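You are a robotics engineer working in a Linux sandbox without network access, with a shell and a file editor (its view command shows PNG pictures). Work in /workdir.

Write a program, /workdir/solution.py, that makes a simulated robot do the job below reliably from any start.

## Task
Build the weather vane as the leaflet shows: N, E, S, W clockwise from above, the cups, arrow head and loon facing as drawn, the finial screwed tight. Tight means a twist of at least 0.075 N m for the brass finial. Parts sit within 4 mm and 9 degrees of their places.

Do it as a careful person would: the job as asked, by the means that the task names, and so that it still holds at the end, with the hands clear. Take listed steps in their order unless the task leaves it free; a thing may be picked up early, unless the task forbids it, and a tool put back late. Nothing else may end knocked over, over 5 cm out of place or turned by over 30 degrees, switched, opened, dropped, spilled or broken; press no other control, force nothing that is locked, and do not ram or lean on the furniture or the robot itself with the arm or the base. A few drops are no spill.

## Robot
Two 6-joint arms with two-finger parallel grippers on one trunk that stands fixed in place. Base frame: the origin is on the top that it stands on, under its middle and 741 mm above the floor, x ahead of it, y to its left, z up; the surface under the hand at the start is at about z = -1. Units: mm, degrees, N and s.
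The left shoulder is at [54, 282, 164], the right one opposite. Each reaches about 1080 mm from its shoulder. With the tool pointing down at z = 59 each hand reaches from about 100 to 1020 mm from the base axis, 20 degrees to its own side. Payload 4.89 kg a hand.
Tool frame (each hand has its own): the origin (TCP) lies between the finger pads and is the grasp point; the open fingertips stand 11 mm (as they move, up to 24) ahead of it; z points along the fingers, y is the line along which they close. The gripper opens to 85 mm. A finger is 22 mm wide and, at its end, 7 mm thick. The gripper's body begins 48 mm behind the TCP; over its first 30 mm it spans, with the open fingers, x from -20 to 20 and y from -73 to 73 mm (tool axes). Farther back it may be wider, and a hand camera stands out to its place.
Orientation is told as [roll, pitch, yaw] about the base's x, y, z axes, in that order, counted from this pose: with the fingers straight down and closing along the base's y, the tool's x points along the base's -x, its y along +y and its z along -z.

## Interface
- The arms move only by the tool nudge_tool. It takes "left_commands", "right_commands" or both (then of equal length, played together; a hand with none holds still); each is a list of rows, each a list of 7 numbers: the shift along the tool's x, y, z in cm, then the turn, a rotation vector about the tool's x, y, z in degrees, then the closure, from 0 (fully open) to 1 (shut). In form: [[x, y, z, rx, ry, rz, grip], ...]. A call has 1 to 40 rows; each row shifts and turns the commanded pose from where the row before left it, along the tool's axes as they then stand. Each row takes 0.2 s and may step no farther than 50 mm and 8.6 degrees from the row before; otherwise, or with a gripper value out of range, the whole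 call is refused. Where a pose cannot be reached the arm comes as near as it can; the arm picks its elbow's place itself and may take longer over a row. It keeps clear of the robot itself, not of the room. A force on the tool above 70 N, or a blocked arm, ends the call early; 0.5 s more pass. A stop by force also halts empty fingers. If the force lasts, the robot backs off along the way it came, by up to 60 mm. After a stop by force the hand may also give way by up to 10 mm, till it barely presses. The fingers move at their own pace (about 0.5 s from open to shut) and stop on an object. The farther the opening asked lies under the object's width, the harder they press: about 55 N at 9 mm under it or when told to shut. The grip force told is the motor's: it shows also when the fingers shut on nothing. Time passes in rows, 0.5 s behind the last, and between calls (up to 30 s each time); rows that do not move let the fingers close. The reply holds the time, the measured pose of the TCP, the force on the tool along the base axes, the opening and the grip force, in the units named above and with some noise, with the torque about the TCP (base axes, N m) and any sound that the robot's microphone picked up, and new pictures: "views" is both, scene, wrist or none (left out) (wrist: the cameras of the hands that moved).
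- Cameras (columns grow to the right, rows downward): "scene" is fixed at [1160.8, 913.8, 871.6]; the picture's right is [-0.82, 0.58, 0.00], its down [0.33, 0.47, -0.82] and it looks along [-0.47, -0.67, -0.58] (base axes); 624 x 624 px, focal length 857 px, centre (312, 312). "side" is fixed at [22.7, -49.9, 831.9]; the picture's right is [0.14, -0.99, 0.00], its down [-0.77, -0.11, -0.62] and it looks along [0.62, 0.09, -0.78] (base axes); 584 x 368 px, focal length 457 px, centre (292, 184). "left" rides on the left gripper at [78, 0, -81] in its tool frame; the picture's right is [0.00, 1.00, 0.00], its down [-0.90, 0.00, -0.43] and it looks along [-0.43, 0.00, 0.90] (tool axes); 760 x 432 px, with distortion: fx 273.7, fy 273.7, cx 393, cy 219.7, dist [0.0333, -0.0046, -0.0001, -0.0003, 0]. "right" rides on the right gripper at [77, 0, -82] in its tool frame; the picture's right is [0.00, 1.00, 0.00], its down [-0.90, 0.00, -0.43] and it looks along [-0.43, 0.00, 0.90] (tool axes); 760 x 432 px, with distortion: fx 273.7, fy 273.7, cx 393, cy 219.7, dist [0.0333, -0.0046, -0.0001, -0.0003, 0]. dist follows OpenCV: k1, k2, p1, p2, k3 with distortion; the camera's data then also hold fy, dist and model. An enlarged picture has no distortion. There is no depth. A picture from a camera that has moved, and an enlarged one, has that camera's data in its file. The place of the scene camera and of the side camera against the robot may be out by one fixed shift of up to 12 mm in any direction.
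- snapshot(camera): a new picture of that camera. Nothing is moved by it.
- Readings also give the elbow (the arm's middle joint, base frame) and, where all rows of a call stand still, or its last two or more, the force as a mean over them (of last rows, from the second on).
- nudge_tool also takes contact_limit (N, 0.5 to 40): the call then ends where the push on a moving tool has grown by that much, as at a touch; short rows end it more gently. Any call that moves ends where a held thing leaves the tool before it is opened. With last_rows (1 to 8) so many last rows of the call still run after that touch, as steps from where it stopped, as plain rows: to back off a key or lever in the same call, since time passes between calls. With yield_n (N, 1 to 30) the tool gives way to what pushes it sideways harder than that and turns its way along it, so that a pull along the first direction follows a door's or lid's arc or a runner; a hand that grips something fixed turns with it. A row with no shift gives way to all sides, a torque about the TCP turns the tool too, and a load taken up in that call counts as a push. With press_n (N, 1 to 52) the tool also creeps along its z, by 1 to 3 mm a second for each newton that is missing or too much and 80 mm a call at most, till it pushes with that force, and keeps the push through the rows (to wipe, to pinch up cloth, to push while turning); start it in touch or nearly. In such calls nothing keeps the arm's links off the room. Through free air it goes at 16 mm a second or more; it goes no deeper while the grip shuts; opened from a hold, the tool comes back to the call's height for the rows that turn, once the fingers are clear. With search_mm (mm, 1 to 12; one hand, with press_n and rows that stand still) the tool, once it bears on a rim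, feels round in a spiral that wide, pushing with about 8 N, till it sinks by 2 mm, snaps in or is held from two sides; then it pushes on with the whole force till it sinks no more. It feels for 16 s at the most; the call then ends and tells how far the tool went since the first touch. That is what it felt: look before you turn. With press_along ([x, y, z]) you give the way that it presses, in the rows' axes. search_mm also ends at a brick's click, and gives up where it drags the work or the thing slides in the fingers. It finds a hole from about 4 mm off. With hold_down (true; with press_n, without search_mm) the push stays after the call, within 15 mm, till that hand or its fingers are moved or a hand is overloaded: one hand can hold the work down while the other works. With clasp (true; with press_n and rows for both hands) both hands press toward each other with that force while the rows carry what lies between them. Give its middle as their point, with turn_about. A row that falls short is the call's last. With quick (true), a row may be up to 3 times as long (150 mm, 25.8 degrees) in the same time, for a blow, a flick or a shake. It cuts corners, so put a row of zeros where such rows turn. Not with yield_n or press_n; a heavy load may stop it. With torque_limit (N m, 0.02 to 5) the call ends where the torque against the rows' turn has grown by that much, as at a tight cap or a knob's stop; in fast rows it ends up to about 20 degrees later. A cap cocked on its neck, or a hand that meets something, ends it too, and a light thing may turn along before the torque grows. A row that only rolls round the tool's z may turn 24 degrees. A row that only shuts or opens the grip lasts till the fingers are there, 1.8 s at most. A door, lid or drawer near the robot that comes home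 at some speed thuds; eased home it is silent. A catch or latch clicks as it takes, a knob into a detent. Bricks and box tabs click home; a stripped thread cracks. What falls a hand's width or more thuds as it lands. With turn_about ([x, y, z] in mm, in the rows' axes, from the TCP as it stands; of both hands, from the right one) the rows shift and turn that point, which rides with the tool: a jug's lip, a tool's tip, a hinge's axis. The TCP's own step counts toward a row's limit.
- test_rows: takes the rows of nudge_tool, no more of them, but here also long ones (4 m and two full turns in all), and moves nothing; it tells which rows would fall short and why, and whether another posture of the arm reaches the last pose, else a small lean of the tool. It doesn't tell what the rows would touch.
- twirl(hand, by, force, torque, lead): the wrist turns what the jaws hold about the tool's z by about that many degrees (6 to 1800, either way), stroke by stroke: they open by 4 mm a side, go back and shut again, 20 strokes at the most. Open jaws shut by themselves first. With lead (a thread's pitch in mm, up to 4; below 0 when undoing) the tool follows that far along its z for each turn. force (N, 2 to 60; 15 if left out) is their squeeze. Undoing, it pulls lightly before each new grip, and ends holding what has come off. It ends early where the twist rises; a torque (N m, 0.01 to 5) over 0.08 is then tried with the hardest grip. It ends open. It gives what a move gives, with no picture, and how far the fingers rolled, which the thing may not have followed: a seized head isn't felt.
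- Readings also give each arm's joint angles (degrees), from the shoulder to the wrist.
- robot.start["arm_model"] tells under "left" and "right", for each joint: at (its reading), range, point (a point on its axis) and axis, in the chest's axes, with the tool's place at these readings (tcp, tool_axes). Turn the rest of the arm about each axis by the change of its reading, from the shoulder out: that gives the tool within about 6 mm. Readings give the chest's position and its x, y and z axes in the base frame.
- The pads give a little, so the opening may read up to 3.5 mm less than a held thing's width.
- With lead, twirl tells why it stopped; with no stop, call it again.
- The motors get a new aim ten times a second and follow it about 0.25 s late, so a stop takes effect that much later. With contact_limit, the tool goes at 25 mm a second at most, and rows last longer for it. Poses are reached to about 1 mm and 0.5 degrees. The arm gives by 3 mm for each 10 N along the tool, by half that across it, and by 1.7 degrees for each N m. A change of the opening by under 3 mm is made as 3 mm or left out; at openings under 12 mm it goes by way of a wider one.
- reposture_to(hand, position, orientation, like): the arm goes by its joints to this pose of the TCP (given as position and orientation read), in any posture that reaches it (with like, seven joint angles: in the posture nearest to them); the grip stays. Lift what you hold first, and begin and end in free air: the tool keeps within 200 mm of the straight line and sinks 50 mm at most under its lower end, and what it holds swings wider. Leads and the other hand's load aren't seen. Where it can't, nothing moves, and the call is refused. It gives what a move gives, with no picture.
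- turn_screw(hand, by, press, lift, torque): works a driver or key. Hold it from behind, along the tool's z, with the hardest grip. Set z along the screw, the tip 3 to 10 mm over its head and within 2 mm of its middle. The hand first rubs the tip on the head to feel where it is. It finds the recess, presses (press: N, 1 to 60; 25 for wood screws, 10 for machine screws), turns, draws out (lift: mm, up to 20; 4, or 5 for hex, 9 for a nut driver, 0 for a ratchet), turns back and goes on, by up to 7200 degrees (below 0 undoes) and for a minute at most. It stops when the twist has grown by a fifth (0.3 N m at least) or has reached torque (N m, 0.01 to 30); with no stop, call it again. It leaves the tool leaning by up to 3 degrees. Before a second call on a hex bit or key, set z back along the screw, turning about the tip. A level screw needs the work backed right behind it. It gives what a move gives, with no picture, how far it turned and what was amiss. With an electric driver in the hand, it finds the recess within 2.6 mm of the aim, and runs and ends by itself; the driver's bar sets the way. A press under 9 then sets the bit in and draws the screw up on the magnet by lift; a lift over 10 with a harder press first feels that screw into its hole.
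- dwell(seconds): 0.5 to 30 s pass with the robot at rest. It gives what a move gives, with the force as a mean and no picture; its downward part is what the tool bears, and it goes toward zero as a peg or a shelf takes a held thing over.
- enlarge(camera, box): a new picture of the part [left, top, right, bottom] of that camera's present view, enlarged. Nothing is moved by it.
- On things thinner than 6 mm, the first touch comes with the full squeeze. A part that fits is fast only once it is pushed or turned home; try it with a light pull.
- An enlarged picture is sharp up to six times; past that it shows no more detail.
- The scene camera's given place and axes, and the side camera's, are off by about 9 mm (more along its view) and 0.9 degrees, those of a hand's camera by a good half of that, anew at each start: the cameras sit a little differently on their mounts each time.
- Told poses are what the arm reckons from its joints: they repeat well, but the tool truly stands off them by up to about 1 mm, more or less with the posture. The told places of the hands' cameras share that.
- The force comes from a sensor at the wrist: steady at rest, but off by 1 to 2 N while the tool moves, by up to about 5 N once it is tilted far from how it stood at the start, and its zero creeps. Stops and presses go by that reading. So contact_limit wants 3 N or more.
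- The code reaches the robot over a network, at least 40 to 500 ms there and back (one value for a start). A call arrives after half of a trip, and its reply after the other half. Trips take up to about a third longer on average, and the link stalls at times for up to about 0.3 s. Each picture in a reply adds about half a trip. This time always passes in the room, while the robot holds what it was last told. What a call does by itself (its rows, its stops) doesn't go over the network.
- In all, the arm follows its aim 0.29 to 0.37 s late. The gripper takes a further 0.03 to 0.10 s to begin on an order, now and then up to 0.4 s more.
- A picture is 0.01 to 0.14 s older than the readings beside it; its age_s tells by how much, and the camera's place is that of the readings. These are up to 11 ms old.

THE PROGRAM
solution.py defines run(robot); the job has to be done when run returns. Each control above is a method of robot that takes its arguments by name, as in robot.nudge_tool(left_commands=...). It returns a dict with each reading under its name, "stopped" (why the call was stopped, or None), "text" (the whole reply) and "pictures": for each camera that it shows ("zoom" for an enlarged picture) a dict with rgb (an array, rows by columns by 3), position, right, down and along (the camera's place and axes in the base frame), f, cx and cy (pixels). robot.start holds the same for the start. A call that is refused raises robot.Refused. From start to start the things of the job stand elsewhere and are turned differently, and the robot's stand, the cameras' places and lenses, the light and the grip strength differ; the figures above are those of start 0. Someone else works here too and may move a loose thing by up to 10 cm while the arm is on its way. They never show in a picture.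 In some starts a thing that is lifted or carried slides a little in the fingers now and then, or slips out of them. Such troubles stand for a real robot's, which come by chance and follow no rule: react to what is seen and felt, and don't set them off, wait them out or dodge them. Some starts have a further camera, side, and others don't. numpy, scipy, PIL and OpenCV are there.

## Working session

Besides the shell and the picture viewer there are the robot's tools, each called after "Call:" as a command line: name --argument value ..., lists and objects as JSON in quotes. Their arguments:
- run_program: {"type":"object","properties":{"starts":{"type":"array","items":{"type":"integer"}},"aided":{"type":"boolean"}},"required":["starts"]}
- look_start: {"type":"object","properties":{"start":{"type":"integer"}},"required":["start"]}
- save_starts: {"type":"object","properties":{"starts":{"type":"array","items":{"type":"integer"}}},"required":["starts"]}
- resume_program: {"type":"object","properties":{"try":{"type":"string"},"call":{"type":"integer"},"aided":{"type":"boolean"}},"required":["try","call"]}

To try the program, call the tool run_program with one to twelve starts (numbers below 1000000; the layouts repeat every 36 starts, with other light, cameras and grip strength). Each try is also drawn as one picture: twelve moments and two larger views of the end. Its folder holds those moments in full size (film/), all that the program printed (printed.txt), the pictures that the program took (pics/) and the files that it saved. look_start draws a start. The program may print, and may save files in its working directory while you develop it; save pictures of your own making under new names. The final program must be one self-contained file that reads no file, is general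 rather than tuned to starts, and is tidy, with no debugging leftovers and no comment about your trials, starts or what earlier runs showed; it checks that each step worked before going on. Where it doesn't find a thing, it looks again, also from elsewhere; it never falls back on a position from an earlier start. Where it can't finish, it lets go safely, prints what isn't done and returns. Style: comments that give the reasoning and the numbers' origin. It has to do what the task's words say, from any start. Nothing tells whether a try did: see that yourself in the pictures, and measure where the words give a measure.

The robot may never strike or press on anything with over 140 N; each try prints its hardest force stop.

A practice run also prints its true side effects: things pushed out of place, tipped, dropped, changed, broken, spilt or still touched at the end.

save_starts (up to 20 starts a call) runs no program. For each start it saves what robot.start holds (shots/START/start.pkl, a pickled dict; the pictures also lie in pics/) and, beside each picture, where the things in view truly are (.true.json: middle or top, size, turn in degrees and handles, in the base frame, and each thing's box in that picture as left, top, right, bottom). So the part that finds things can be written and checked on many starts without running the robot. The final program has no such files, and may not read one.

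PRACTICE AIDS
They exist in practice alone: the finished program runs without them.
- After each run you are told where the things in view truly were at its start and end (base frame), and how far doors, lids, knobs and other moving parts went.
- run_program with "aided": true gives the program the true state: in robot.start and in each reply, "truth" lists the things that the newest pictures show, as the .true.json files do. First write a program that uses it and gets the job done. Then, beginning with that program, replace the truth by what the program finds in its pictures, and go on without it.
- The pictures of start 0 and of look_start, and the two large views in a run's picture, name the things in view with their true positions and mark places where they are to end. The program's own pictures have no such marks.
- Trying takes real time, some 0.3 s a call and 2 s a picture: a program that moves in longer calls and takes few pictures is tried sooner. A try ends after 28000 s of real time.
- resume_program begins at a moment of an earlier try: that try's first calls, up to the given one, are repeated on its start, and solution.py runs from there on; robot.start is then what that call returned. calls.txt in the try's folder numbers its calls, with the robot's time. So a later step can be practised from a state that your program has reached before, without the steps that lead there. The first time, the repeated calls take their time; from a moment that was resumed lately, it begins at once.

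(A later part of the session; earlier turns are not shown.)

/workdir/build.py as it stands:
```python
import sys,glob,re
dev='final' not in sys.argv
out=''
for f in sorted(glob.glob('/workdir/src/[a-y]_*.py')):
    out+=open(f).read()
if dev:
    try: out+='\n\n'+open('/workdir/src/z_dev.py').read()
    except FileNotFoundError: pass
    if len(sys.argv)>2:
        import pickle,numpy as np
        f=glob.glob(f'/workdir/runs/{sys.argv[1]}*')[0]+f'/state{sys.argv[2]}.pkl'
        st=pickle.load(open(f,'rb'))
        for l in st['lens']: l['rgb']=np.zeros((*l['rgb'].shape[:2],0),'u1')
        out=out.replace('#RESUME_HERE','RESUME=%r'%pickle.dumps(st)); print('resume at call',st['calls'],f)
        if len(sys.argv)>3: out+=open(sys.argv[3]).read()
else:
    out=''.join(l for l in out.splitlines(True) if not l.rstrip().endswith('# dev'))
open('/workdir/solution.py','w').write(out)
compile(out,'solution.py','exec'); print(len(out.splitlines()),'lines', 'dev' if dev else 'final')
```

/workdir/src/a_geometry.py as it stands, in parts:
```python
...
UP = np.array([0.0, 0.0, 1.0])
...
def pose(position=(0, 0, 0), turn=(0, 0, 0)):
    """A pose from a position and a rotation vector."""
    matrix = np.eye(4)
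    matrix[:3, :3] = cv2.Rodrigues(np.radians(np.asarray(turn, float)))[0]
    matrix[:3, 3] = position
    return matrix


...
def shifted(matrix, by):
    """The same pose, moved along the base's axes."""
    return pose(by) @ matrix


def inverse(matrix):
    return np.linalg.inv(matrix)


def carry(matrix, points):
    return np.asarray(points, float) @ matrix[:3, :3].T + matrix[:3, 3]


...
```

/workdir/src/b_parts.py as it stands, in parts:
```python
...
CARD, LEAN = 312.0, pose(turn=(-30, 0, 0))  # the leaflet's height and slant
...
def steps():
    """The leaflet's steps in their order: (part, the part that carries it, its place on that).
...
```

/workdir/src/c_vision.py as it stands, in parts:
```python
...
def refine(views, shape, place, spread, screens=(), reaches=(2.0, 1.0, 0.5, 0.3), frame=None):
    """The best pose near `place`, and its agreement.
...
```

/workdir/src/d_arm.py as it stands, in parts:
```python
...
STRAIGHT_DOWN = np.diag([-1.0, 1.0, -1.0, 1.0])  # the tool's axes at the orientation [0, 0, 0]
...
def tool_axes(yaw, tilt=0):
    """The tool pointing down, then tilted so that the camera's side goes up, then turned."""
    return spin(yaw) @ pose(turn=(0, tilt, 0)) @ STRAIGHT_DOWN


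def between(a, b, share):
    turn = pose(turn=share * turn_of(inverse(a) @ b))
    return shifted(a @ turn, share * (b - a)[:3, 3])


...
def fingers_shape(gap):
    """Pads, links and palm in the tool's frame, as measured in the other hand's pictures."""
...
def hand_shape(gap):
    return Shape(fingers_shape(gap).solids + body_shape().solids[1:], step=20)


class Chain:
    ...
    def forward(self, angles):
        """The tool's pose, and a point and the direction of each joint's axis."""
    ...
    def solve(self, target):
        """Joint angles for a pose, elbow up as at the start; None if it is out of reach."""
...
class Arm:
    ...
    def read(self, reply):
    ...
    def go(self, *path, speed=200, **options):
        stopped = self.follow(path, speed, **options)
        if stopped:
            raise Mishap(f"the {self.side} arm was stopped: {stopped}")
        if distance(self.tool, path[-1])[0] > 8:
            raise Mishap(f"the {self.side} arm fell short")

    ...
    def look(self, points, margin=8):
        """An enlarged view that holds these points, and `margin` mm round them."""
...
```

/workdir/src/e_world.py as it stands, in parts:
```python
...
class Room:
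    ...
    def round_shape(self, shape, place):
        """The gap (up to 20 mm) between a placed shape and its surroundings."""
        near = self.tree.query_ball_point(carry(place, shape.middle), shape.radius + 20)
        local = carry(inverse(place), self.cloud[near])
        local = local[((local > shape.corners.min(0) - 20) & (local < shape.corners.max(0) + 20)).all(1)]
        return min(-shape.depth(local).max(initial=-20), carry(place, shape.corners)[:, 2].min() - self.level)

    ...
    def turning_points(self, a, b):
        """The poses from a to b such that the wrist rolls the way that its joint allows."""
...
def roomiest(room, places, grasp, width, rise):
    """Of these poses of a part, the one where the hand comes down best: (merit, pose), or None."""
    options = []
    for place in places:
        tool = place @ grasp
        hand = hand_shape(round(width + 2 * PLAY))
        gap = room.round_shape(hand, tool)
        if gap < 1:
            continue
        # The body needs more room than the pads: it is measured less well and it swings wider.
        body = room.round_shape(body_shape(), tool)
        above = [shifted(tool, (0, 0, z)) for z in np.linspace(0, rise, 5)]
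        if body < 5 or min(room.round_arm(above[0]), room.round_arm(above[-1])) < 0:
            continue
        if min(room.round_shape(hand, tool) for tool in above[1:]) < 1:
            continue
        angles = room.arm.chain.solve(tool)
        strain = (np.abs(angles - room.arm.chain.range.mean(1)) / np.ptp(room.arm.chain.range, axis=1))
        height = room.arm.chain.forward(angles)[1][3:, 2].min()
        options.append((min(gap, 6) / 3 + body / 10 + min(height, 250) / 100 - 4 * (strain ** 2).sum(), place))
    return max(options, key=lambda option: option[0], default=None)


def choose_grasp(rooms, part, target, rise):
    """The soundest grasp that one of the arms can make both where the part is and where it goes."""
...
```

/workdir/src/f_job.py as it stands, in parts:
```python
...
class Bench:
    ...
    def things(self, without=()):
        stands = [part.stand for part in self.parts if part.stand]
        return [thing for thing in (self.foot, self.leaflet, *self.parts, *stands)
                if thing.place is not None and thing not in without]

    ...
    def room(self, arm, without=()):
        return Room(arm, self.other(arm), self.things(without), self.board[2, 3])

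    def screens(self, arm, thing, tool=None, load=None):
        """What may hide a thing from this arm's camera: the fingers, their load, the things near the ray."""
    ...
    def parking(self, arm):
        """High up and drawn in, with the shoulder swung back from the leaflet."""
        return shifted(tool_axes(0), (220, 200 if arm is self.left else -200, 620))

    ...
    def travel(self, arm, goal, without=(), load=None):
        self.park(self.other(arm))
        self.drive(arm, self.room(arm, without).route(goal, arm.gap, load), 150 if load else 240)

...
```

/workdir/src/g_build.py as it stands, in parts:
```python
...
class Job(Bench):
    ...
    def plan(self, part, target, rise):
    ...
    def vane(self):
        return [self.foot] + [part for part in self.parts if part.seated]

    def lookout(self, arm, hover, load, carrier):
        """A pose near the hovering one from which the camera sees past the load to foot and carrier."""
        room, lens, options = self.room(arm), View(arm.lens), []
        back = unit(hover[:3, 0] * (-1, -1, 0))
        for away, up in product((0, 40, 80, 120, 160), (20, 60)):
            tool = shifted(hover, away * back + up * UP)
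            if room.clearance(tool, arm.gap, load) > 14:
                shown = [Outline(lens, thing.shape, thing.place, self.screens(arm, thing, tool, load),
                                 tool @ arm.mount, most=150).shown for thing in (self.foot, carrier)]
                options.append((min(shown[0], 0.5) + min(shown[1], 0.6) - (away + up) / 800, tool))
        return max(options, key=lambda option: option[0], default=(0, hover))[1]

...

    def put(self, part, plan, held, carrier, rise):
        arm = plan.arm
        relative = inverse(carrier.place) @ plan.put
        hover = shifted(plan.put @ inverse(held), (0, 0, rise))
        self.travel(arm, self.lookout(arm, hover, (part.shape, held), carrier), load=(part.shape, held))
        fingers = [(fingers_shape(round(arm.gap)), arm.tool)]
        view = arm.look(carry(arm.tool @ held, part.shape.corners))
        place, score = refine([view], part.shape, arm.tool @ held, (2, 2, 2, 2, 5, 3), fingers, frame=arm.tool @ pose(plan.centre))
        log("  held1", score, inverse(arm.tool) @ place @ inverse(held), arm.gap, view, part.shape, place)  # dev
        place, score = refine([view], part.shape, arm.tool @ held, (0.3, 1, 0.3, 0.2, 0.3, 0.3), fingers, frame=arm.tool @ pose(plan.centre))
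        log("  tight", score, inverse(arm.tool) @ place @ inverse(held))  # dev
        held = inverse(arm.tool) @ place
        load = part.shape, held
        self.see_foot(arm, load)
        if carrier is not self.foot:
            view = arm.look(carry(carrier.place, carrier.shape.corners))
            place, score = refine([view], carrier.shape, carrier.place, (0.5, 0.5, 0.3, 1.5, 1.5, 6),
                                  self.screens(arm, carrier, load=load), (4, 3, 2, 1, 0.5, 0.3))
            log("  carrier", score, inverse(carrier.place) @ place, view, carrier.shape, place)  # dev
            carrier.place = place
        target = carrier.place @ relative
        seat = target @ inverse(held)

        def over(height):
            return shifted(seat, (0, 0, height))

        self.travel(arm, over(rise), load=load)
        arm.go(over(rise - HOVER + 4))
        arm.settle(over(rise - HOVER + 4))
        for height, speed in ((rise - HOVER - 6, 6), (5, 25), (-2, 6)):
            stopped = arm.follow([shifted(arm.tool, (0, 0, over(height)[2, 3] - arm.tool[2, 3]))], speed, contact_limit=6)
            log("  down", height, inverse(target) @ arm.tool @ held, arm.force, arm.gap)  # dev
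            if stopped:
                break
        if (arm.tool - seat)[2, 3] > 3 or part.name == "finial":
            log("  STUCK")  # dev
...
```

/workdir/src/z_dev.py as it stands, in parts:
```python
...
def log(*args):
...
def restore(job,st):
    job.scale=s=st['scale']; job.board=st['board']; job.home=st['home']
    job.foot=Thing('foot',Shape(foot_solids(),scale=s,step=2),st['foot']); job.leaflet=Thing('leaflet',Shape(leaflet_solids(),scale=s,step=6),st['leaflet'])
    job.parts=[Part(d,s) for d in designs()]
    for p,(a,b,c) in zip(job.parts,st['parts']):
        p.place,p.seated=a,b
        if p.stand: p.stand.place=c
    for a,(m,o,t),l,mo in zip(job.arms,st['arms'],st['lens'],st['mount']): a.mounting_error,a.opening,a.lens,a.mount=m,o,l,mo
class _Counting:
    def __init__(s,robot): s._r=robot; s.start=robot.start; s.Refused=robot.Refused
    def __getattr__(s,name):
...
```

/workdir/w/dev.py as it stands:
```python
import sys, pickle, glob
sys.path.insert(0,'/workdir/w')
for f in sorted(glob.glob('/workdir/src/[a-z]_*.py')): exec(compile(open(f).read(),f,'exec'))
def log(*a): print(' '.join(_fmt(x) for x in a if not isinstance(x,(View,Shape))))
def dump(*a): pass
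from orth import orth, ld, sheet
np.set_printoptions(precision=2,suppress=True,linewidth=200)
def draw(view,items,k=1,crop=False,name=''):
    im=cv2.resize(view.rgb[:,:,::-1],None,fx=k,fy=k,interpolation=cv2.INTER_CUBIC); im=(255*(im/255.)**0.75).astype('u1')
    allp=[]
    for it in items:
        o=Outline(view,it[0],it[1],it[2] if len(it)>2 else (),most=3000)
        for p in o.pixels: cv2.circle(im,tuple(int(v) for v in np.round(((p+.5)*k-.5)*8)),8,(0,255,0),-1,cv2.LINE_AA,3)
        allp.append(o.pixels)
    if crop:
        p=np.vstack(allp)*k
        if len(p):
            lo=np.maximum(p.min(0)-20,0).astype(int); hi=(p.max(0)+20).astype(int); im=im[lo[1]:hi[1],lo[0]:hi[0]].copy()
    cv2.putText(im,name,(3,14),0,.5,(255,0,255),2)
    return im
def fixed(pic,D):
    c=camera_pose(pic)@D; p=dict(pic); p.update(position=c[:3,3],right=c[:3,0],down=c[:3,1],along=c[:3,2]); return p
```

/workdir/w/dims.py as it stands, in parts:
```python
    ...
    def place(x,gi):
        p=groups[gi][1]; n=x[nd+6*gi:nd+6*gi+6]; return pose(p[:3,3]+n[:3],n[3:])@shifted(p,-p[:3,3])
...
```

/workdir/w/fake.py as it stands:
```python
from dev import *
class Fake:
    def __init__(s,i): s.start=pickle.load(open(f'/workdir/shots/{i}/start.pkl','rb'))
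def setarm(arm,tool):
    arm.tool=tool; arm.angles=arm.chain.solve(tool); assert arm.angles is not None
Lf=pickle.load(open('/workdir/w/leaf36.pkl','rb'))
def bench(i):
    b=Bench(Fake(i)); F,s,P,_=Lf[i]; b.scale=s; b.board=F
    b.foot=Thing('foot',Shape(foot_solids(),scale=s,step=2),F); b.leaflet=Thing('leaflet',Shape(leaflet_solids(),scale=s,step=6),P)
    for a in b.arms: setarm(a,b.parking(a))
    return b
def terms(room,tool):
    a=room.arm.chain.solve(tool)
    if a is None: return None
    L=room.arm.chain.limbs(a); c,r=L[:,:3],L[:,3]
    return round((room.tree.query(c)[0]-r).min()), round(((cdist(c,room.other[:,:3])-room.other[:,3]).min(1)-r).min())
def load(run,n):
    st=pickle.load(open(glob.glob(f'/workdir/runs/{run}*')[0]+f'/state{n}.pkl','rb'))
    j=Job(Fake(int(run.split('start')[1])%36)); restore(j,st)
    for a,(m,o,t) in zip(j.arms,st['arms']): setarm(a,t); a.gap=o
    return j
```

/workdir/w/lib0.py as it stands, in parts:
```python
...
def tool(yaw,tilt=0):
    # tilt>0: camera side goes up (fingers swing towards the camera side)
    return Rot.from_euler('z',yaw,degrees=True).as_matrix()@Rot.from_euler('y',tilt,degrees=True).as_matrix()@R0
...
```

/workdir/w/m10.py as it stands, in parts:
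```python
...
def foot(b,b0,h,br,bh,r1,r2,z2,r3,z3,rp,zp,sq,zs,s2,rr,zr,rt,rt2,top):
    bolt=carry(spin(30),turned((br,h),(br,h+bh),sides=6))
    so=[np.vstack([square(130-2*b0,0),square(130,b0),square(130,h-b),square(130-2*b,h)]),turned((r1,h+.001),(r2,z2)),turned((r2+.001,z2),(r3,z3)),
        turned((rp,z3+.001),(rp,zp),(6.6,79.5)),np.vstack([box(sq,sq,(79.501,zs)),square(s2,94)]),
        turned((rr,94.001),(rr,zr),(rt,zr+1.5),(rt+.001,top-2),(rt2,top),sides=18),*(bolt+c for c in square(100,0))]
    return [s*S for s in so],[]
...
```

View /workdir/w/o.png

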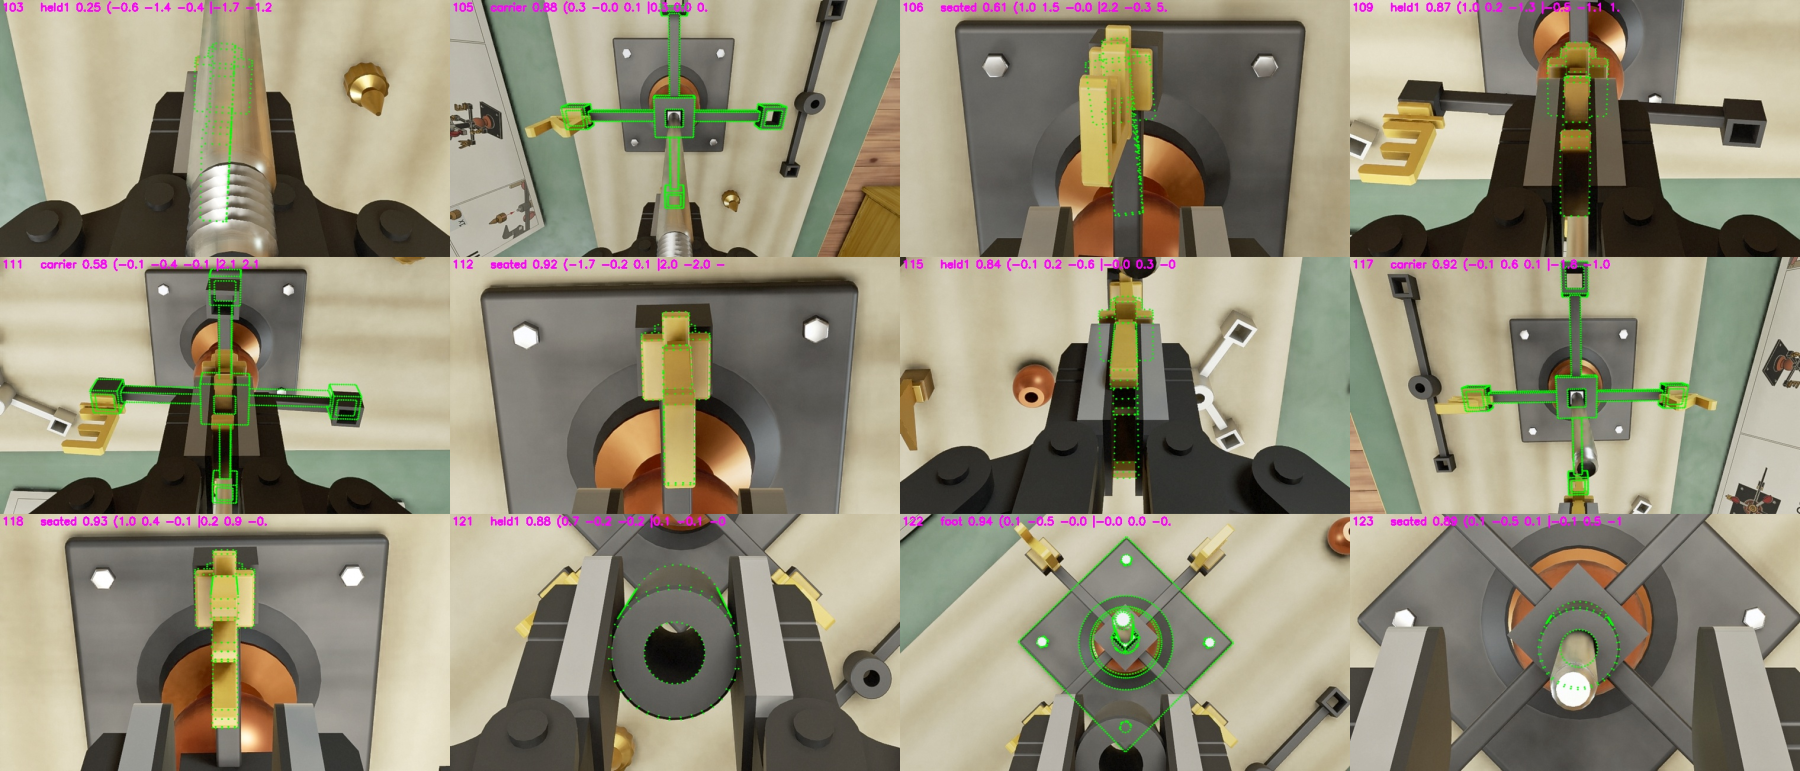

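```bash
cd /workdir/w && cat > t9.py <<'EOF'
from fake import *
j=load('015_start7','08'); arm=j.right
g=j.leaflet.place@LEAN @ pose((0, 1, CARD * j.scale - 4)) @ STRAIGHT_DOWN@pose((0,0,-48)); room=j.room(arm)
log(arm.tool,g,arm.angles,arm.chain.solve(g),terms(room,g))
def over(tool,share,h):
    t=tool.copy(); t[:3,3]=*(arm.tool+share*(g-arm.tool))[:2,3],h; return t
for h in (300,350,400):
  path=[over(arm.tool,0,h)]+room.turning_points(over(arm.tool,0,h),over(g,1,h))+[g]
  for a,b in zip([arm.tool]+path,path):
    print([(terms(room,t),round(room.round_shape(hand_shape(34),t))) for t in [between(a,b,s) for s in np.linspace(0,1,6)]])
EOF
python3 t9.py
```

```text
(481.8 136.7 290.1 |179.9 -30.2 145.7) (107.7 94.8 299.6 |-150.0 0.1 -81.7) [32.22, 29.97, 61.58, 78.6, 62.49, 63.35] [82.76, 0.66, 103.44, 113.0, 118.78, -17.85] [146 150]
[((131, 236), 20), ((131, 235), 20), ((131, 235), 20), ((131, 234), 20), ((131, 233), 20), ((131, 232), 20)]
[((131, 232), 20), ((161, 142), 20), ((199, 61), 20), ((172, 7), 20), ((132, 47), 20), ((146, 150), 20)]
[((146, 150), 20), ((146, 150), 20), ((146, 150), 20), ((146, 150), 20), ((146, 150), 20), ((146, 150), 20)]
[((131, 236), 20), ((131, 231), 20), ((131, 227), 20), ((131, 223), 20), ((130, 219), 20), ((129, 216), 20)]
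[((129, 216), 20), ((159, 123), 20), ((202, 35), 20), ((215, -37), 20), ((181, 12), 20), ((191, 125), 20)]
[((191, 125), 20), ((182, 129), 20), ((173, 134), 20), ((164, 139), 20), ((155, 145), 20), ((146, 150), 20)]
[((131, 236), 20), ((131, 228), 20), ((130, 220), 20), ((129, 214), 20), ((127, 209), 20), ((123, 205), 20)]
[((123, 205), 20), ((153, 112), 20), ((197, 19), 20), ((246, -72), 20), ((231, -15), 20), ((237, 107), 20)]
[((237, 107), 20), ((218, 113), 20), ((200, 121), 20), ((182, 129), 20), ((164, 139), 20), ((146, 150), 20)]
```

```bash
cd /workdir/w && cat > t9.py <<'EOF'
from fake import *
j=load('015_start7','08')
for T in [shifted(tool_axes(0),(220,200,z)) for z in (620,700,760,800)]+[shifted(tool_axes(0),(140,235,z)) for z in (700,760)]+[shifted(tool_axes(0,-60),(330,200,800))]:
    a=j.left.chain.solve(T); print(a, None if a is None else j.left.chain.forward(a)[1].round().tolist())
EOF
python3 t9.py
```

```text
[ 24.45 -17.13  59.08  41.94  90.    24.44] [[60.0, 420.0, 164.0], [3.0, 294.0, 164.0], [-57.0, 465.0, 570.0], [182.0, 357.0, 862.0], [129.0, 241.0, 862.0], [220.0, 200.0, 762.0]]
[24.45 -4.35 29.9  25.54 90.   24.44] [[60.0, 420.0, 164.0], [3.0, 294.0, 164.0], [28.0, 427.0, 588.0], [181.0, 357.0, 942.0], [129.0, 241.0, 942.0], [220.0, 200.0, 842.0]]
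None None
None None
[ 24.93 -13.07  35.06  21.98  90.    24.92] [[60.0, 420.0, 164.0], [2.0, 295.0, 164.0], [-30.0, 454.0, 578.0], [103.0, 392.0, 942.0], [49.0, 277.0, 942.0], [140.0, 235.0, 842.0]]
None None
[ 38.64 -20.71  65.37  98.19 122.74  21.78] [[60.0, 420.0, 164.0], [-26.0, 312.0, 164.0], [-62.0, 508.0, 562.0], [153.0, 336.0, 841.0], [74.0, 237.0, 841.0], [207.0, 200.0, 871.0]]
```

```bash
cd /workdir && python3 - <<'EOF'
p='/workdir/src/f_job.py'; s=open(p).read()
s=s.replace("(220, 200 if arm is self.left else -200, 620)","(140, 235 if arm is self.left else -235, 700)")
open(p,'w').write(s)
p='/workdir/src/g_build.py'; s=open(p).read()
s=s.replace('''        for away, up in product((0, 40, 80, 120, 160), (20, 60)):
            tool = shifted(hover, away * back + up * UP)''','''        offsets = [away * back for away in (0, 40, 80, 120, 160)] + [y * hover[:3, 1] for y in (50, -50, 90, -90)]
        for offset in (offset + up * UP for offset in offsets for up in (20, 60)):
            tool = shifted(hover, offset)''')
s=s.replace("- (away + up) / 800, tool))","- np.linalg.norm(offset) / 600, tool))")
a=s.index("        fingers = [(fingers_shape(round(arm.gap)), arm.tool)]\n        view = arm.look(carry(arm.tool @ held"); b=s.index("        load = part.shape, held\n")
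hand=s[a:b]; s=s[:a]+s[b:]
s=s.replace('''        seat = target @ inverse(held)

        def over''','''        self.travel(arm, shifted(target @ inverse(held), (0, 0, rise + 8)), load=load)
'''+hand+'''        seat = target @ inverse(held)

        def over''')
s=s.replace('''        self.travel(arm, over(rise), load=load)
''','''        arm.go(over(rise))
''')
s=s.replace('''            view = arm.look(carry(carrier.place, carrier.shape.corners))
            place, score = refine([view], carrier.shape, carrier.place, (0.5, 0.5, 0.3, 1.5, 1.5, 6),
                                  self.screens(arm, carrier, load=load), (4, 3, 2, 1, 0.5, 0.3))
            log("  carrier", score, inverse(carrier.place) @ place, view, carrier.shape, place)  # dev
            carrier.place = place
''','''            self.see_carrier(arm, carrier, load)
''')
s=s.replace('''    def put(self''','''    def see_carrier(self, arm, carrier, load=None):
        """Arms have play on the mast: they turn, and tip by some degrees towards their heavier side."""
        view = arm.look(carry(carrier.place, carrier.shape.corners))
        place, score = refine([view], carrier.shape, carrier.place, (0.7, 0.7, 0.7, 3, 3, 6),
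                              self.screens(arm, carrier, load=load), (8, 6, 4, 3, 2, 1, 0.5, 0.3))
        log("  carrier", score, inverse(self.foot.place) @ place, view, carrier.shape, place)  # dev
        motion = place @ inverse(carrier.place)
        for thing in self.vane():
            if thing is carrier or getattr(thing, "carrier", None) is carrier:
                thing.place = motion @ thing.place

    def put(self''')
s=s.replace('''        arm = plan.arm
        view = arm.look(carry(part.place, part.shape.corners))
        place, score = refine([view], part.shape, part.place, (2, 2, 0.3''','''        arm, part.carrier = plan.arm, carrier
        if carrier is not self.foot:
            self.see_carrier(arm, carrier)
        view = arm.look(carry(part.place, part.shape.corners))
        place, score = refine([view], part.shape, part.place, (2, 2, 0.3''')
open(p,'w').write(s)
p='/workdir/src/z_dev.py'; s=open(p).read()
s=s.replace("        if p.stand: p.stand.place=c\n","""        if p.stand: p.stand.place=c
    for p in job.parts:
        if p.seated: p.carrier=next(t for t in job.things() if t.name==next(c for n,c,_ in steps() if n==p.name))
""")
open(p,'w').write(s)
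EOF
python3 build.py 015_start7 08
```

```text
resume at call 272 /workdir/runs/015_start7/state08.pkl
1395 lines dev
```

Call:
resume_program --try "015_start7" --call 272

```text
start 7: the program crashed; ended at 909 s after 182 calls; force stops 0; side effects: wv ball is still touched; wv ring is still touched; picture: runs/016_start7/film.png
truly, at the start (base frame, mm): weather vane foot middle [476.0, 139.0, 119.0], turned 101.0 degrees; copper rain skirt middle [671.0, -109.0, 16.0], turned 101.0 degrees; large copper ball middle [654.0, -23.0, 25.0], turned 101.0 degrees; compass cross middle [474.0, -58.0, 13.0], turned 146.0 degrees; mast sleeve middle [596.0, -104.0, 31.0], turned 101.0 degrees; cup rotor middle [398.0, 330.0, 17.0], turned 101.0 degrees; small copper ball middle [505.0, 341.0, 19.0], turned 101.0 degrees; brass thrust ring middle [489.0, 426.0, 18.0], turned 101.0 degrees; vane bar middle [627.0, 168.0, 17.0], turned 101.0 degrees; north letter middle [546.0, -226.0, 34.0], turned 101.0 degrees; east letter middle [698.0, -197.0, 34.0], turned 101.0 degrees; south letter middle [622.0, -212.0, 34.0], turned 101.0 degrees; west letter middle [470.0, -241.0, 34.0], turned 101.0 degrees; wind cup middle [331.0, 494.0, 34.0], turned 101.0 degrees; wind cup middle [402.0, 508.0, 34.0], turned 101.0 degrees; wind cup middle [473.0, 522.0, 34.0], turned 101.0 degrees
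truly, at the end (base frame, mm): weather vane foot middle [477.0, 140.0, 119.0], turned 101.0 degrees; copper rain skirt middle [477.0, 140.0, 38.0], turned 80.0 degrees; large copper ball middle [477.0, 140.0, 66.0], turned 133.0 degrees; compass cross middle [477.0, 140.0, 91.0], turned 101.0 degrees; mast sleeve middle [477.0, 140.0, 122.0], turned 97.0 degrees; cup rotor middle [490.0, 143.0, 156.0], turned 101.0 degrees; small copper ball middle [477.0, 140.0, 179.0], turned 98.0 degrees; brass thrust ring middle [476.0, 139.0, 200.0], turned 98.0 degrees; vane bar middle [628.0, 168.0, 17.0], turned 101.0 degrees; north letter middle [401.0, 125.0, 111.0], turned -169.0 degrees; east letter middle [462.0, 216.0, 111.0], turned 101.0 degrees; south letter middle [552.0, 154.0, 111.0], turned 11.0 degrees; west letter middle [492.0, 64.0, 111.0], turned -80.0 degrees; wind cup middle [456.0, 86.0, 173.0], turned -109.0 degrees; wind cup middle [442.0, 186.0, 173.0], turned 131.0 degrees; wind cup middle [534.0, 149.0, 173.0], turned 11.0 degrees
Traceback (most recent call last):
  File "solution.py", line 1392, in run
    resumed(job)
    ~~~~~~~^^^^^
  File "solution.py", line 1395, in resumed
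    snap(job); job.fit(*step)
               ~~~~~~~^^^^^^^
  File "solution.py", line 1308, in fit
    self.put(part, plan, held, carrier, depth + HOVER)
    ~~~~~~~~^^^^^^^^^^^^^^^^^^^^^^^^^^^^^^^^^^^^^^^^^^
  File "solution.py", line 1297, in put
    raise Mishap("stuck")
<run_path>.Mishap: stuck
```

```bash
cd /workdir; grep -v "^found\|^room\|  open\|held0\|tight" runs/016_*/log.txt
```

```text
== call 272 t 0 cpu 0.79
card 2.60 [0.4, 0.4, -2.7]
   stop: touch
leaflet 0.98 (300.0 -20.6 2.0 |-0.1 -0.1 98.0) #101
plan rotor left tilts 30.00 29.96 pinch [0.0, 0.0, 17.5]
  close 0.95 (0.2 -0.0 0.1 |0.0 -0.0 -0.3) #102
  shut 23.10 23.11 (-0.1 0.1 -0.3 |0.3 0.0 -0.3) [1.4, -2.6, 0.4]
  foot 0.96 (-0.2 -0.2 -0.1 |0.0 0.0 -0.0) #104
  held1 0.96 (0.3 -0.0 -0.1 |-0.0 0.1 -0.0) 23.10 #105
  down 79.71 (-0.2 -0.1 79.4 |-0.0 -0.3 -0.0) [1.5, -2.9, 0.5] 23.10
  down 5 (0.2 0.1 4.9 |-0.0 -0.3 -0.0) [0.6, -2.1, 0.8] 23.10
   stop: touch
  down -2 (0.4 0.0 0.2 |-0.0 0.0 -0.0) [1.4, -3.0, 1.2] 23.10
  seated 0.95 (0.8 -0.1 0.2 |0.4 -0.3 -0.0) #106
== call 313 t 676.70 cpu 5.70
plan cup left tilts 0.00 0.05 pinch [0.0, 0.0, 11.27]
  close 0.88 (0.6 -0.4 0.0 |0.0 0.0 -2.8) #107
  shut 15.80 16.37 (0.2 0.3 0.3 |-0.1 -0.1 0.1) [-2.1, 0.0, 0.7]
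  foot 0.94 (-0.0 -0.2 -0.1 |-0.0 0.0 0.0) #109
  carrier 0.94 (-0.1 -0.5 139.3 |-0.1 0.1 -90.1) #110
  held1 0.91 (-0.6 -0.2 -0.1 |0.1 -0.2 1.3) 15.50 #111
  down 6.04 (-0.3 0.4 5.2 |-0.5 -0.0 0.4) [0.0, -0.3, 0.1] 15.50
  down 5 (-0.2 0.5 5.3 |-0.5 -0.1 0.4) [0.2, 0.0, 0.2] 15.50
  down -2 (-0.3 0.5 -1.9 |-0.5 -0.0 0.4) [0.1, 0.3, 1.1] 15.50
  carrier 0.95 (-0.2 0.5 140.0 |-0.4 2.9 -90.0) #112
  seated 0.94 (0.1 0.2 0.1 |-0.4 0.1 -0.2) #113
== call 343 t 722.90 cpu 7.60
plan cup left tilts 0.00 2.91 pinch [0.0, 0.0, 11.27]
  close 0.95 (0.7 -0.5 0.0 |-0.0 -0.0 0.5) #114
  shut 15.80 16.37 (0.4 0.2 -0.1 |-0.0 -0.1 -0.3) [0.4, 0.3, 0.8]
  foot 0.92 (0.1 0.1 -0.0 |0.0 -0.0 -0.0) #116
  carrier 0.95 (-0.3 0.4 140.0 |-0.4 2.9 -90.0) #117
  held1 0.93 (0.9 0.1 -0.6 |0.4 -1.1 -0.4) 15.50 #118
  down 6.04 (-0.3 0.0 5.9 |-0.1 0.1 0.3) [0.3, 0.0, 0.5] 15.50
  down 5 (-0.3 -0.2 4.9 |-0.1 0.1 0.3) [0.2, -0.7, 1.0] 15.50
  down -2 (-0.3 -0.5 -1.9 |-0.1 0.1 0.3) [0.2, -0.4, 0.7] 15.50
  carrier 0.91 (-0.8 0.1 139.3 |-2.6 1.8 -90.3) #119
  seated 0.93 (-0.9 -0.7 0.1 |-0.7 3.0 0.4) #120
== call 371 t 766.70 cpu 9.38
plan cup left tilts 0.00 3.14 pinch [-0.0, 0.0, 11.27]
  close 0.96 (0.2 -0.4 0.0 |-0.0 -0.0 -0.4) #121
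  shut 15.80 16.37 (0.2 0.4 -0.6 |0.3 -0.3 0.4) [-0.2, 0.2, 0.2]
  foot 0.94 (-0.1 -0.1 -0.0 |0.0 -0.0 -0.0) #123
  carrier 0.94 (-0.4 0.0 139.5 |-2.8 1.3 -90.4) #124
  held1 0.92 (0.3 -0.1 0.3 |0.4 -1.0 1.3) 15.50 #125
  down 6.04 (-0.1 0.1 5.6 |0.0 -0.1 -0.1) [-0.4, -0.2, 0.2] 15.50
  down 5 (-0.1 -0.0 5.7 |0.0 -0.1 -0.1) [-0.1, -0.6, 0.2] 15.50
  down -2 (-0.5 0.2 -2.8 |-0.1 -0.1 -0.1) [-0.3, -1.0, 0.6] 15.50
  carrier 0.94 (0.6 -0.6 139.3 |-0.3 -0.0 -90.4) #126
  seated 0.93 (1.0 0.1 0.1 |-0.5 -1.3 -1.9) #127
== call 401 t 818.30 cpu 13.15
plan small ball left tilts 0.00 0.03 pinch [0.0, 0.0, 14.43]
  close 0.92 (0.0 -0.3 -0.0 |-0.0 0.0 1.0) #128
  shut 29.70 30.82 (-0.1 -0.6 -0.1 |-0.1 0.4 0.0) [0.4, 0.5, 0.8]
  foot 0.94 (-0.1 -0.0 -0.0 |0.0 0.0 -0.1) #130
  held1 0.93 (0.0 -0.7 -0.6 |0.2 1.0 0.4) 29.70 #131
  down 58.53 (0.4 -0.1 58.4 |0.2 0.1 -0.1) [0.0, 0.0, 0.3] 29.70
  down 5 (-0.1 0.3 4.6 |0.2 0.1 -0.1) [0.3, -0.1, 0.2] 29.70
  down -2 (0.1 -0.2 0.7 |0.1 0.1 -0.1) [-0.7, 0.3, 5.0] 29.70
  seated 0.95 (-0.2 -0.2 0.1 |0.2 0.1 -1.2) #132
== call 428 t 866.60 cpu 15.31
plan ring left tilts 0.00 0.02 pinch [-0.0, 0.0, 15.09]
  close 0.91 (-0.2 0.7 0.0 |0.0 -0.0 -1.7) #133
  shut 21.10 21.19 (0.6 0.3 0.7 |-0.3 0.0 -0.1) [0.2, 0.3, 0.8]
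  foot 0.93 (-0.0 0.1 -0.0 |0.0 0.0 0.1) #135
  held1 0.92 (-0.5 0.5 1.1 |-0.2 -1.4 0.0) 21.10 #136
  down 33.49 (-0.4 0.2 32.5 |-0.1 0.1 0.1) [0.1, 0.1, 0.6] 21.10
  down 5 (-0.3 -0.0 5.1 |-0.1 0.1 0.1) [-0.2, 0.0, 0.3] 21.10
   stop: touch
  down -2 (-0.1 0.0 3.9 |-0.1 0.1 0.1) [0.2, 0.1, 1.1] 21.10
  STUCK
== call 454 t 909.10 cpu 17.17
```

```bash
cd /workdir && python3 - <<'EOF'
p='/workdir/src/e_world.py'; s=open(p).read()
s=s.replace('''        gap = room.round_shape(hand, tool)
        if gap < 1:
            continue''','''        gap = room.round_shape(hand, tool)
        if gap < 1 or room.round_shape(fingers_shape(round(width)), tool) < 1:
            continue''')
open(p,'w').write(s)
EOF
python3 build.py 016_start7 13
```

```text
resume at call 428 /workdir/runs/016_start7/state13.pkl
1395 lines dev
```

Call:
resume_program --try "016_start7" --call 428

```text
start 7: the program crashed; ended at 1196 s after 163 calls; force stops 0; side effects: wv loon is still touched; picture: runs/017_start7/film.png
truly, at the start (base frame, mm): weather vane foot middle [476.0, 139.0, 119.0], turned 101.0 degrees; copper rain skirt middle [671.0, -109.0, 16.0], turned 101.0 degrees; large copper ball middle [654.0, -23.0, 25.0], turned 101.0 degrees; compass cross middle [474.0, -58.0, 13.0], turned 146.0 degrees; mast sleeve middle [596.0, -104.0, 31.0], turned 101.0 degrees; cup rotor middle [398.0, 330.0, 17.0], turned 101.0 degrees; small copper ball middle [505.0, 341.0, 19.0], turned 101.0 degrees; brass thrust ring middle [489.0, 426.0, 18.0], turned 101.0 degrees; vane bar middle [627.0, 168.0, 17.0], turned 101.0 degrees; north letter middle [546.0, -226.0, 34.0], turned 101.0 degrees; east letter middle [698.0, -197.0, 34.0], turned 101.0 degrees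; south letter middle [622.0, -212.0, 34.0], turned 101.0 degrees; west letter middle [470.0, -241.0, 34.0], turned 101.0 degrees; wind cup middle [331.0, 494.0, 34.0], turned 101.0 degrees; wind cup middle [402.0, 508.0, 34.0], turned 101.0 degrees; wind cup middle [473.0, 522.0, 34.0], turned 101.0 degrees
truly, at the end (base frame, mm): weather vane foot middle [476.0, 145.0, 119.0], turned 101.0 degrees; copper rain skirt middle [476.0, 145.0, 38.0], turned 80.0 degrees; large copper ball middle [476.0, 145.0, 66.0], turned 132.0 degrees; compass cross middle [476.0, 145.0, 91.0], turned 101.0 degrees; mast sleeve middle [476.0, 145.0, 122.0], turned 97.0 degrees; cup rotor middle [489.0, 148.0, 156.0], turned 100.0 degrees; small copper ball middle [476.0, 145.0, 179.0], turned 98.0 degrees; brass thrust ring middle [475.0, 145.0, 196.0], turned 68.0 degrees; vane bar middle [476.0, 145.0, 211.0], turned 103.0 degrees; north letter middle [400.0, 131.0, 111.0], turned -169.0 degrees; east letter middle [461.0, 221.0, 111.0], turned 101.0 degrees; south letter middle [551.0, 159.0, 111.0], turned 11.0 degrees; west letter middle [491.0, 69.0, 111.0], turned -80.0 degrees; wind cup middle [455.0, 91.0, 173.0], turned -109.0 degrees; wind cup middle [441.0, 191.0, 173.0], turned 131.0 degrees; wind cup middle [533.0, 154.0, 173.0], turned 11.0 degrees
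Traceback (most recent call last):
  File "solution.py", line 1392, in run
    resumed(job)
    ~~~~~~~^^^^^
  File "solution.py", line 1395, in resumed
    snap(job); job.fit(*step)
               ~~~~~~~^^^^^^^
  File "solution.py", line 1307, in fit
    plan, held = self.take(part, carrier.place @ relative, depth + HOVER)
                 ~~~~~~~~~^^^^^^^^^^^^^^^^^^^^^^^^^^^^^^^^^^^^^^^^^^^^^^^
  File "solution.py", line 1211, in take
    arm.go(tool, contact_limit=5)
    ~~~~~~^^^^^^^^^^^^^^^^^^^^^^^
  File "solution.py", line 714, in go
    raise Mishap(f"the {self.side} arm was stopped: {stopped}")
<run_path>.Mishap: the right arm was stopped: stopped in row 2 (right hand): the force on the tool changed by as much as was asked; the commanded pose now lies on the row's line, as far along as the tool got
```

```bash
cd /workdir; grep -v "^found\|  open\|held0\|tight" runs/017_*/log.txt
```

```text
== call 428 t 0 cpu 0.92
room left 52.52 121.87
plan ring left tilts 0.00 0.02 pinch [-0.0, 0.0, 21.09]
  close 0.91 (0.0 0.6 0.0 |0.0 -0.0 -1.0) #101
  shut 21.10 21.19 (0.2 -0.0 -0.2 |0.0 0.1 -0.0) [0.4, -0.1, 0.7]
  foot 0.93 (0.2 0.4 0.0 |0.0 -0.0 0.0) #103
  held1 0.91 (0.2 -0.1 1.0 |-0.3 -1.0 0.3) 21.10 #104
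  down 33.49 (0.5 -0.2 33.0 |0.4 -0.3 -0.2) [-0.1, 0.2, 0.4] 21.10
  down 5 (-0.2 -0.1 5.0 |0.4 -0.3 -0.2) [0.3, 0.1, 0.1] 21.10
  down -2 (-0.0 -0.1 0.3 |0.3 -0.3 -0.2) [-0.4, 0.2, 5.6] 21.10
  seated 0.89 (-0.1 -0.0 0.1 |-1.1 0.2 -0.1) #105
== call 457 t 928.20 cpu 17.58
room right -0.86 48.49
card 2.60 [0.9, -0.5, -2.3]
leaflet 0.95 (274.7 137.7 1.8 |-0.0 -0.1 97.8) #106
plan bar right tilts 20.00 20.01 pinch [0.0, 0.0, 17.5]
  close 0.94 (0.2 0.6 0.0 |0.0 -0.0 0.1) #107
  shut 23.10 23.11 (0.2 -0.1 0.0 |-0.0 -0.1 0.0) [-0.5, 0.6, 0.1]
  foot 0.94 (0.1 -0.2 -0.1 |0.0 0.0 0.1) #109
  held1 0.93 (-0.2 -0.1 -0.2 |-0.1 0.6 0.0) 23.10 #110
  down 25.78 (0.6 -0.4 26.1 |-0.0 0.2 0.0) [0.1, 0.6, -0.8] 23.10
  down 5 (0.4 -0.3 4.6 |-0.0 0.2 0.0) [0.3, 0.0, -0.6] 23.10
  down -2 (0.1 -0.0 0.5 |0.1 0.3 -0.0) [-0.8, -0.2, 4.2] 23.10
  seated 0.94 (-0.2 -0.2 0.2 |-0.1 0.2 -0.0) #111
== call 495 t 1008.00 cpu 20.18
room left -48.90 119.84
card 2.60 [0.6, 0.3, -2.4]
leaflet 0.98 (295.2 -22.6 2.0 |-0.1 -0.1 97.6) #112
plan loon left tilts 0.00 0.02 pinch [-0.0, 0.0, 11.28]
  close 0.95 (0.2 -0.2 0.0 |0.0 0.0 -0.1) #113
  shut 5.00 4.82 (0.0 0.2 -0.3 |0.4 0.2 0.4) [-0.3, 0.0, 0.4]
  foot 0.93 (0.1 -0.4 -0.0 |0.0 0.0 0.0) #115
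  carrier 0.95 (-0.1 -0.0 192.8 |0.6 -0.8 -0.3) #116
  held1 0.90 (0.5 0.2 0.1 |-1.5 -1.0 -0.4) 5.00 #117
  down 6.04 (0.6 0.8 6.3 |0.0 -0.3 -0.2) [-0.2, -0.6, 0.4] 5.00
  down 5 (0.6 0.6 5.6 |0.0 -0.3 -0.2) [-0.1, -1.0, 1.3] 5.00
  down -2 (0.3 0.7 -2.2 |0.0 -0.4 -0.2) [0.2, -0.5, 1.6] 5.00
  carrier 0.93 (0.5 0.5 193.4 |1.1 -3.2 -0.7) #118
  seated 0.91 (-0.1 0.2 0.1 |0.2 -0.7 0.6) #119
== call 540 t 1095.50 cpu 23.81
room left 52.73 117.81
plan arrow left tilts 0.00 3.42 pinch [0.0, 0.0, 11.3]
  close 0.93 (0.4 -0.1 -0.0 |0.0 0.0 0.1) #120
  shut 5.60 5.78 (-0.2 0.2 -0.4 |-0.1 -0.1 0.1) [0.0, -0.1, 0.2]
  foot 0.94 (-0.2 0.4 -0.0 |-0.0 -0.0 -0.1) #122
  carrier 0.90 (0.7 0.6 193.4 |0.2 -3.1 -0.8) #123
  held1 0.94 (-0.6 -0.5 0.4 |-0.7 -0.0 0.0) 5.60 #124
  down 6.04 (0.3 0.4 6.8 |0.4 0.1 0.3) [0.5, 0.2, -0.4] 5.60
  down 5 (-0.3 1.0 4.6 |0.4 -0.1 0.3) [-0.1, 1.9, 0.2] 5.60
  down -2 (-0.6 0.8 -2.0 |0.4 -0.1 0.3) [0.0, 2.7, 0.5] 5.60
  carrier 0.90 (1.2 0.6 193.3 |1.1 -2.2 -0.2) #125
  seated 0.87 (-1.9 0.6 -0.0 |-0.3 2.6 0.4) #126
== call 572 t 1142.60 cpu 25.57
room right -5.11 46.69
card 2.60 [0.6, -0.1, -2.1]
leaflet 0.95 (272.3 136.6 1.8 |-0.0 -0.1 97.2) #127
plan finial right tilts 5.00 4.98 pinch [0.0, 0.0, 20.97]
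  close 0.84 (0.2 -0.3 -0.0 |0.0 0.0 0.0) #128
   stop: touch
```

```bash
cd /workdir/w && python3 -c "
import cv2
im=cv2.imread('../runs/017_start7/film.png'); cv2.imwrite('o.png',cv2.resize(im[600:],None,fx=1.4,fy=1.4))"
cat > t9.py <<'EOF'
from fake import *
j=load('017_start7','17'); arm=j.right; setarm(j.left,j.parking(j.left)); j.leaflet.place=j.home
part=j.parts[-1]; rel=steps()[-1][2]; rel=shifted(rel,(j.scale-1)*rel[:3,3])
room=j.room(arm,[part]); plan=choose_grasp([room],part,j.foot.place@rel,22)
T=plan.pick@plan.grasp; log(T,inverse(j.foot.place)@T,arm.chain.solve(T))
print([(z,terms(room,shifted(T,(0,0,z))),round(room.round_shape(hand_shape(36),shifted(T,(0,0,z))))) for z in range(0,100,15)])
loon=j.parts[-3]; P=carry(inverse(shifted(T,(0,0,50)))@loon.place,loon.shape.corners); print(P.round()[::2].tolist())
EOF
python3 t9.py
```

```text
(583.3 22.6 33.0 |-180.0 -5.0 -165.3) (-135.4 -82.3 26.4 |-180.0 -5.0 93.8) [28.51, 38.39, 84.82, 118.36, 88.8, 13.78]
[(0, (3, 344), 3), (15, (17, 343), 18), (30, (31, 342), 20), (45, (44, 341), 18), (60, (46, 341), 4), (75, (49, 340), -5), (90, (54, 340), -5)]
[[85.0, 50.0, -109.0], [95.0, 51.0, -108.0], [84.0, 60.0, -109.0], [94.0, 60.0, -109.0], [93.0, 59.0, -108.0], [86.0, 51.0, -108.0], [83.0, 47.0, -120.0], [98.0, 48.0, -119.0], [82.0, 62.0, -121.0], [97.0, 63.0, -119.0], [93.0, -1.0, -134.0], [91.0, 16.0, -122.0], [86.0, 83.0, -125.0], [86.0, 91.0, -133.0], [87.0, 86.0, -143.0], [90.0, 58.0, -149.0], [91.0, 30.0, -146.0], [88.0, 74.0, -145.0], [87.0, 87.0, -142.0], [89.0, 85.0, -162.0], [89.0, 73.0, -162.0], [89.0, 85.0, -162.0], [89.0, 73.0, -162.0], [90.0, 70.0, -165.0], [90.0, 73.0, -173.0], [90.0, 81.0, -176.0], [87.0, 111.0, -168.0]]
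```

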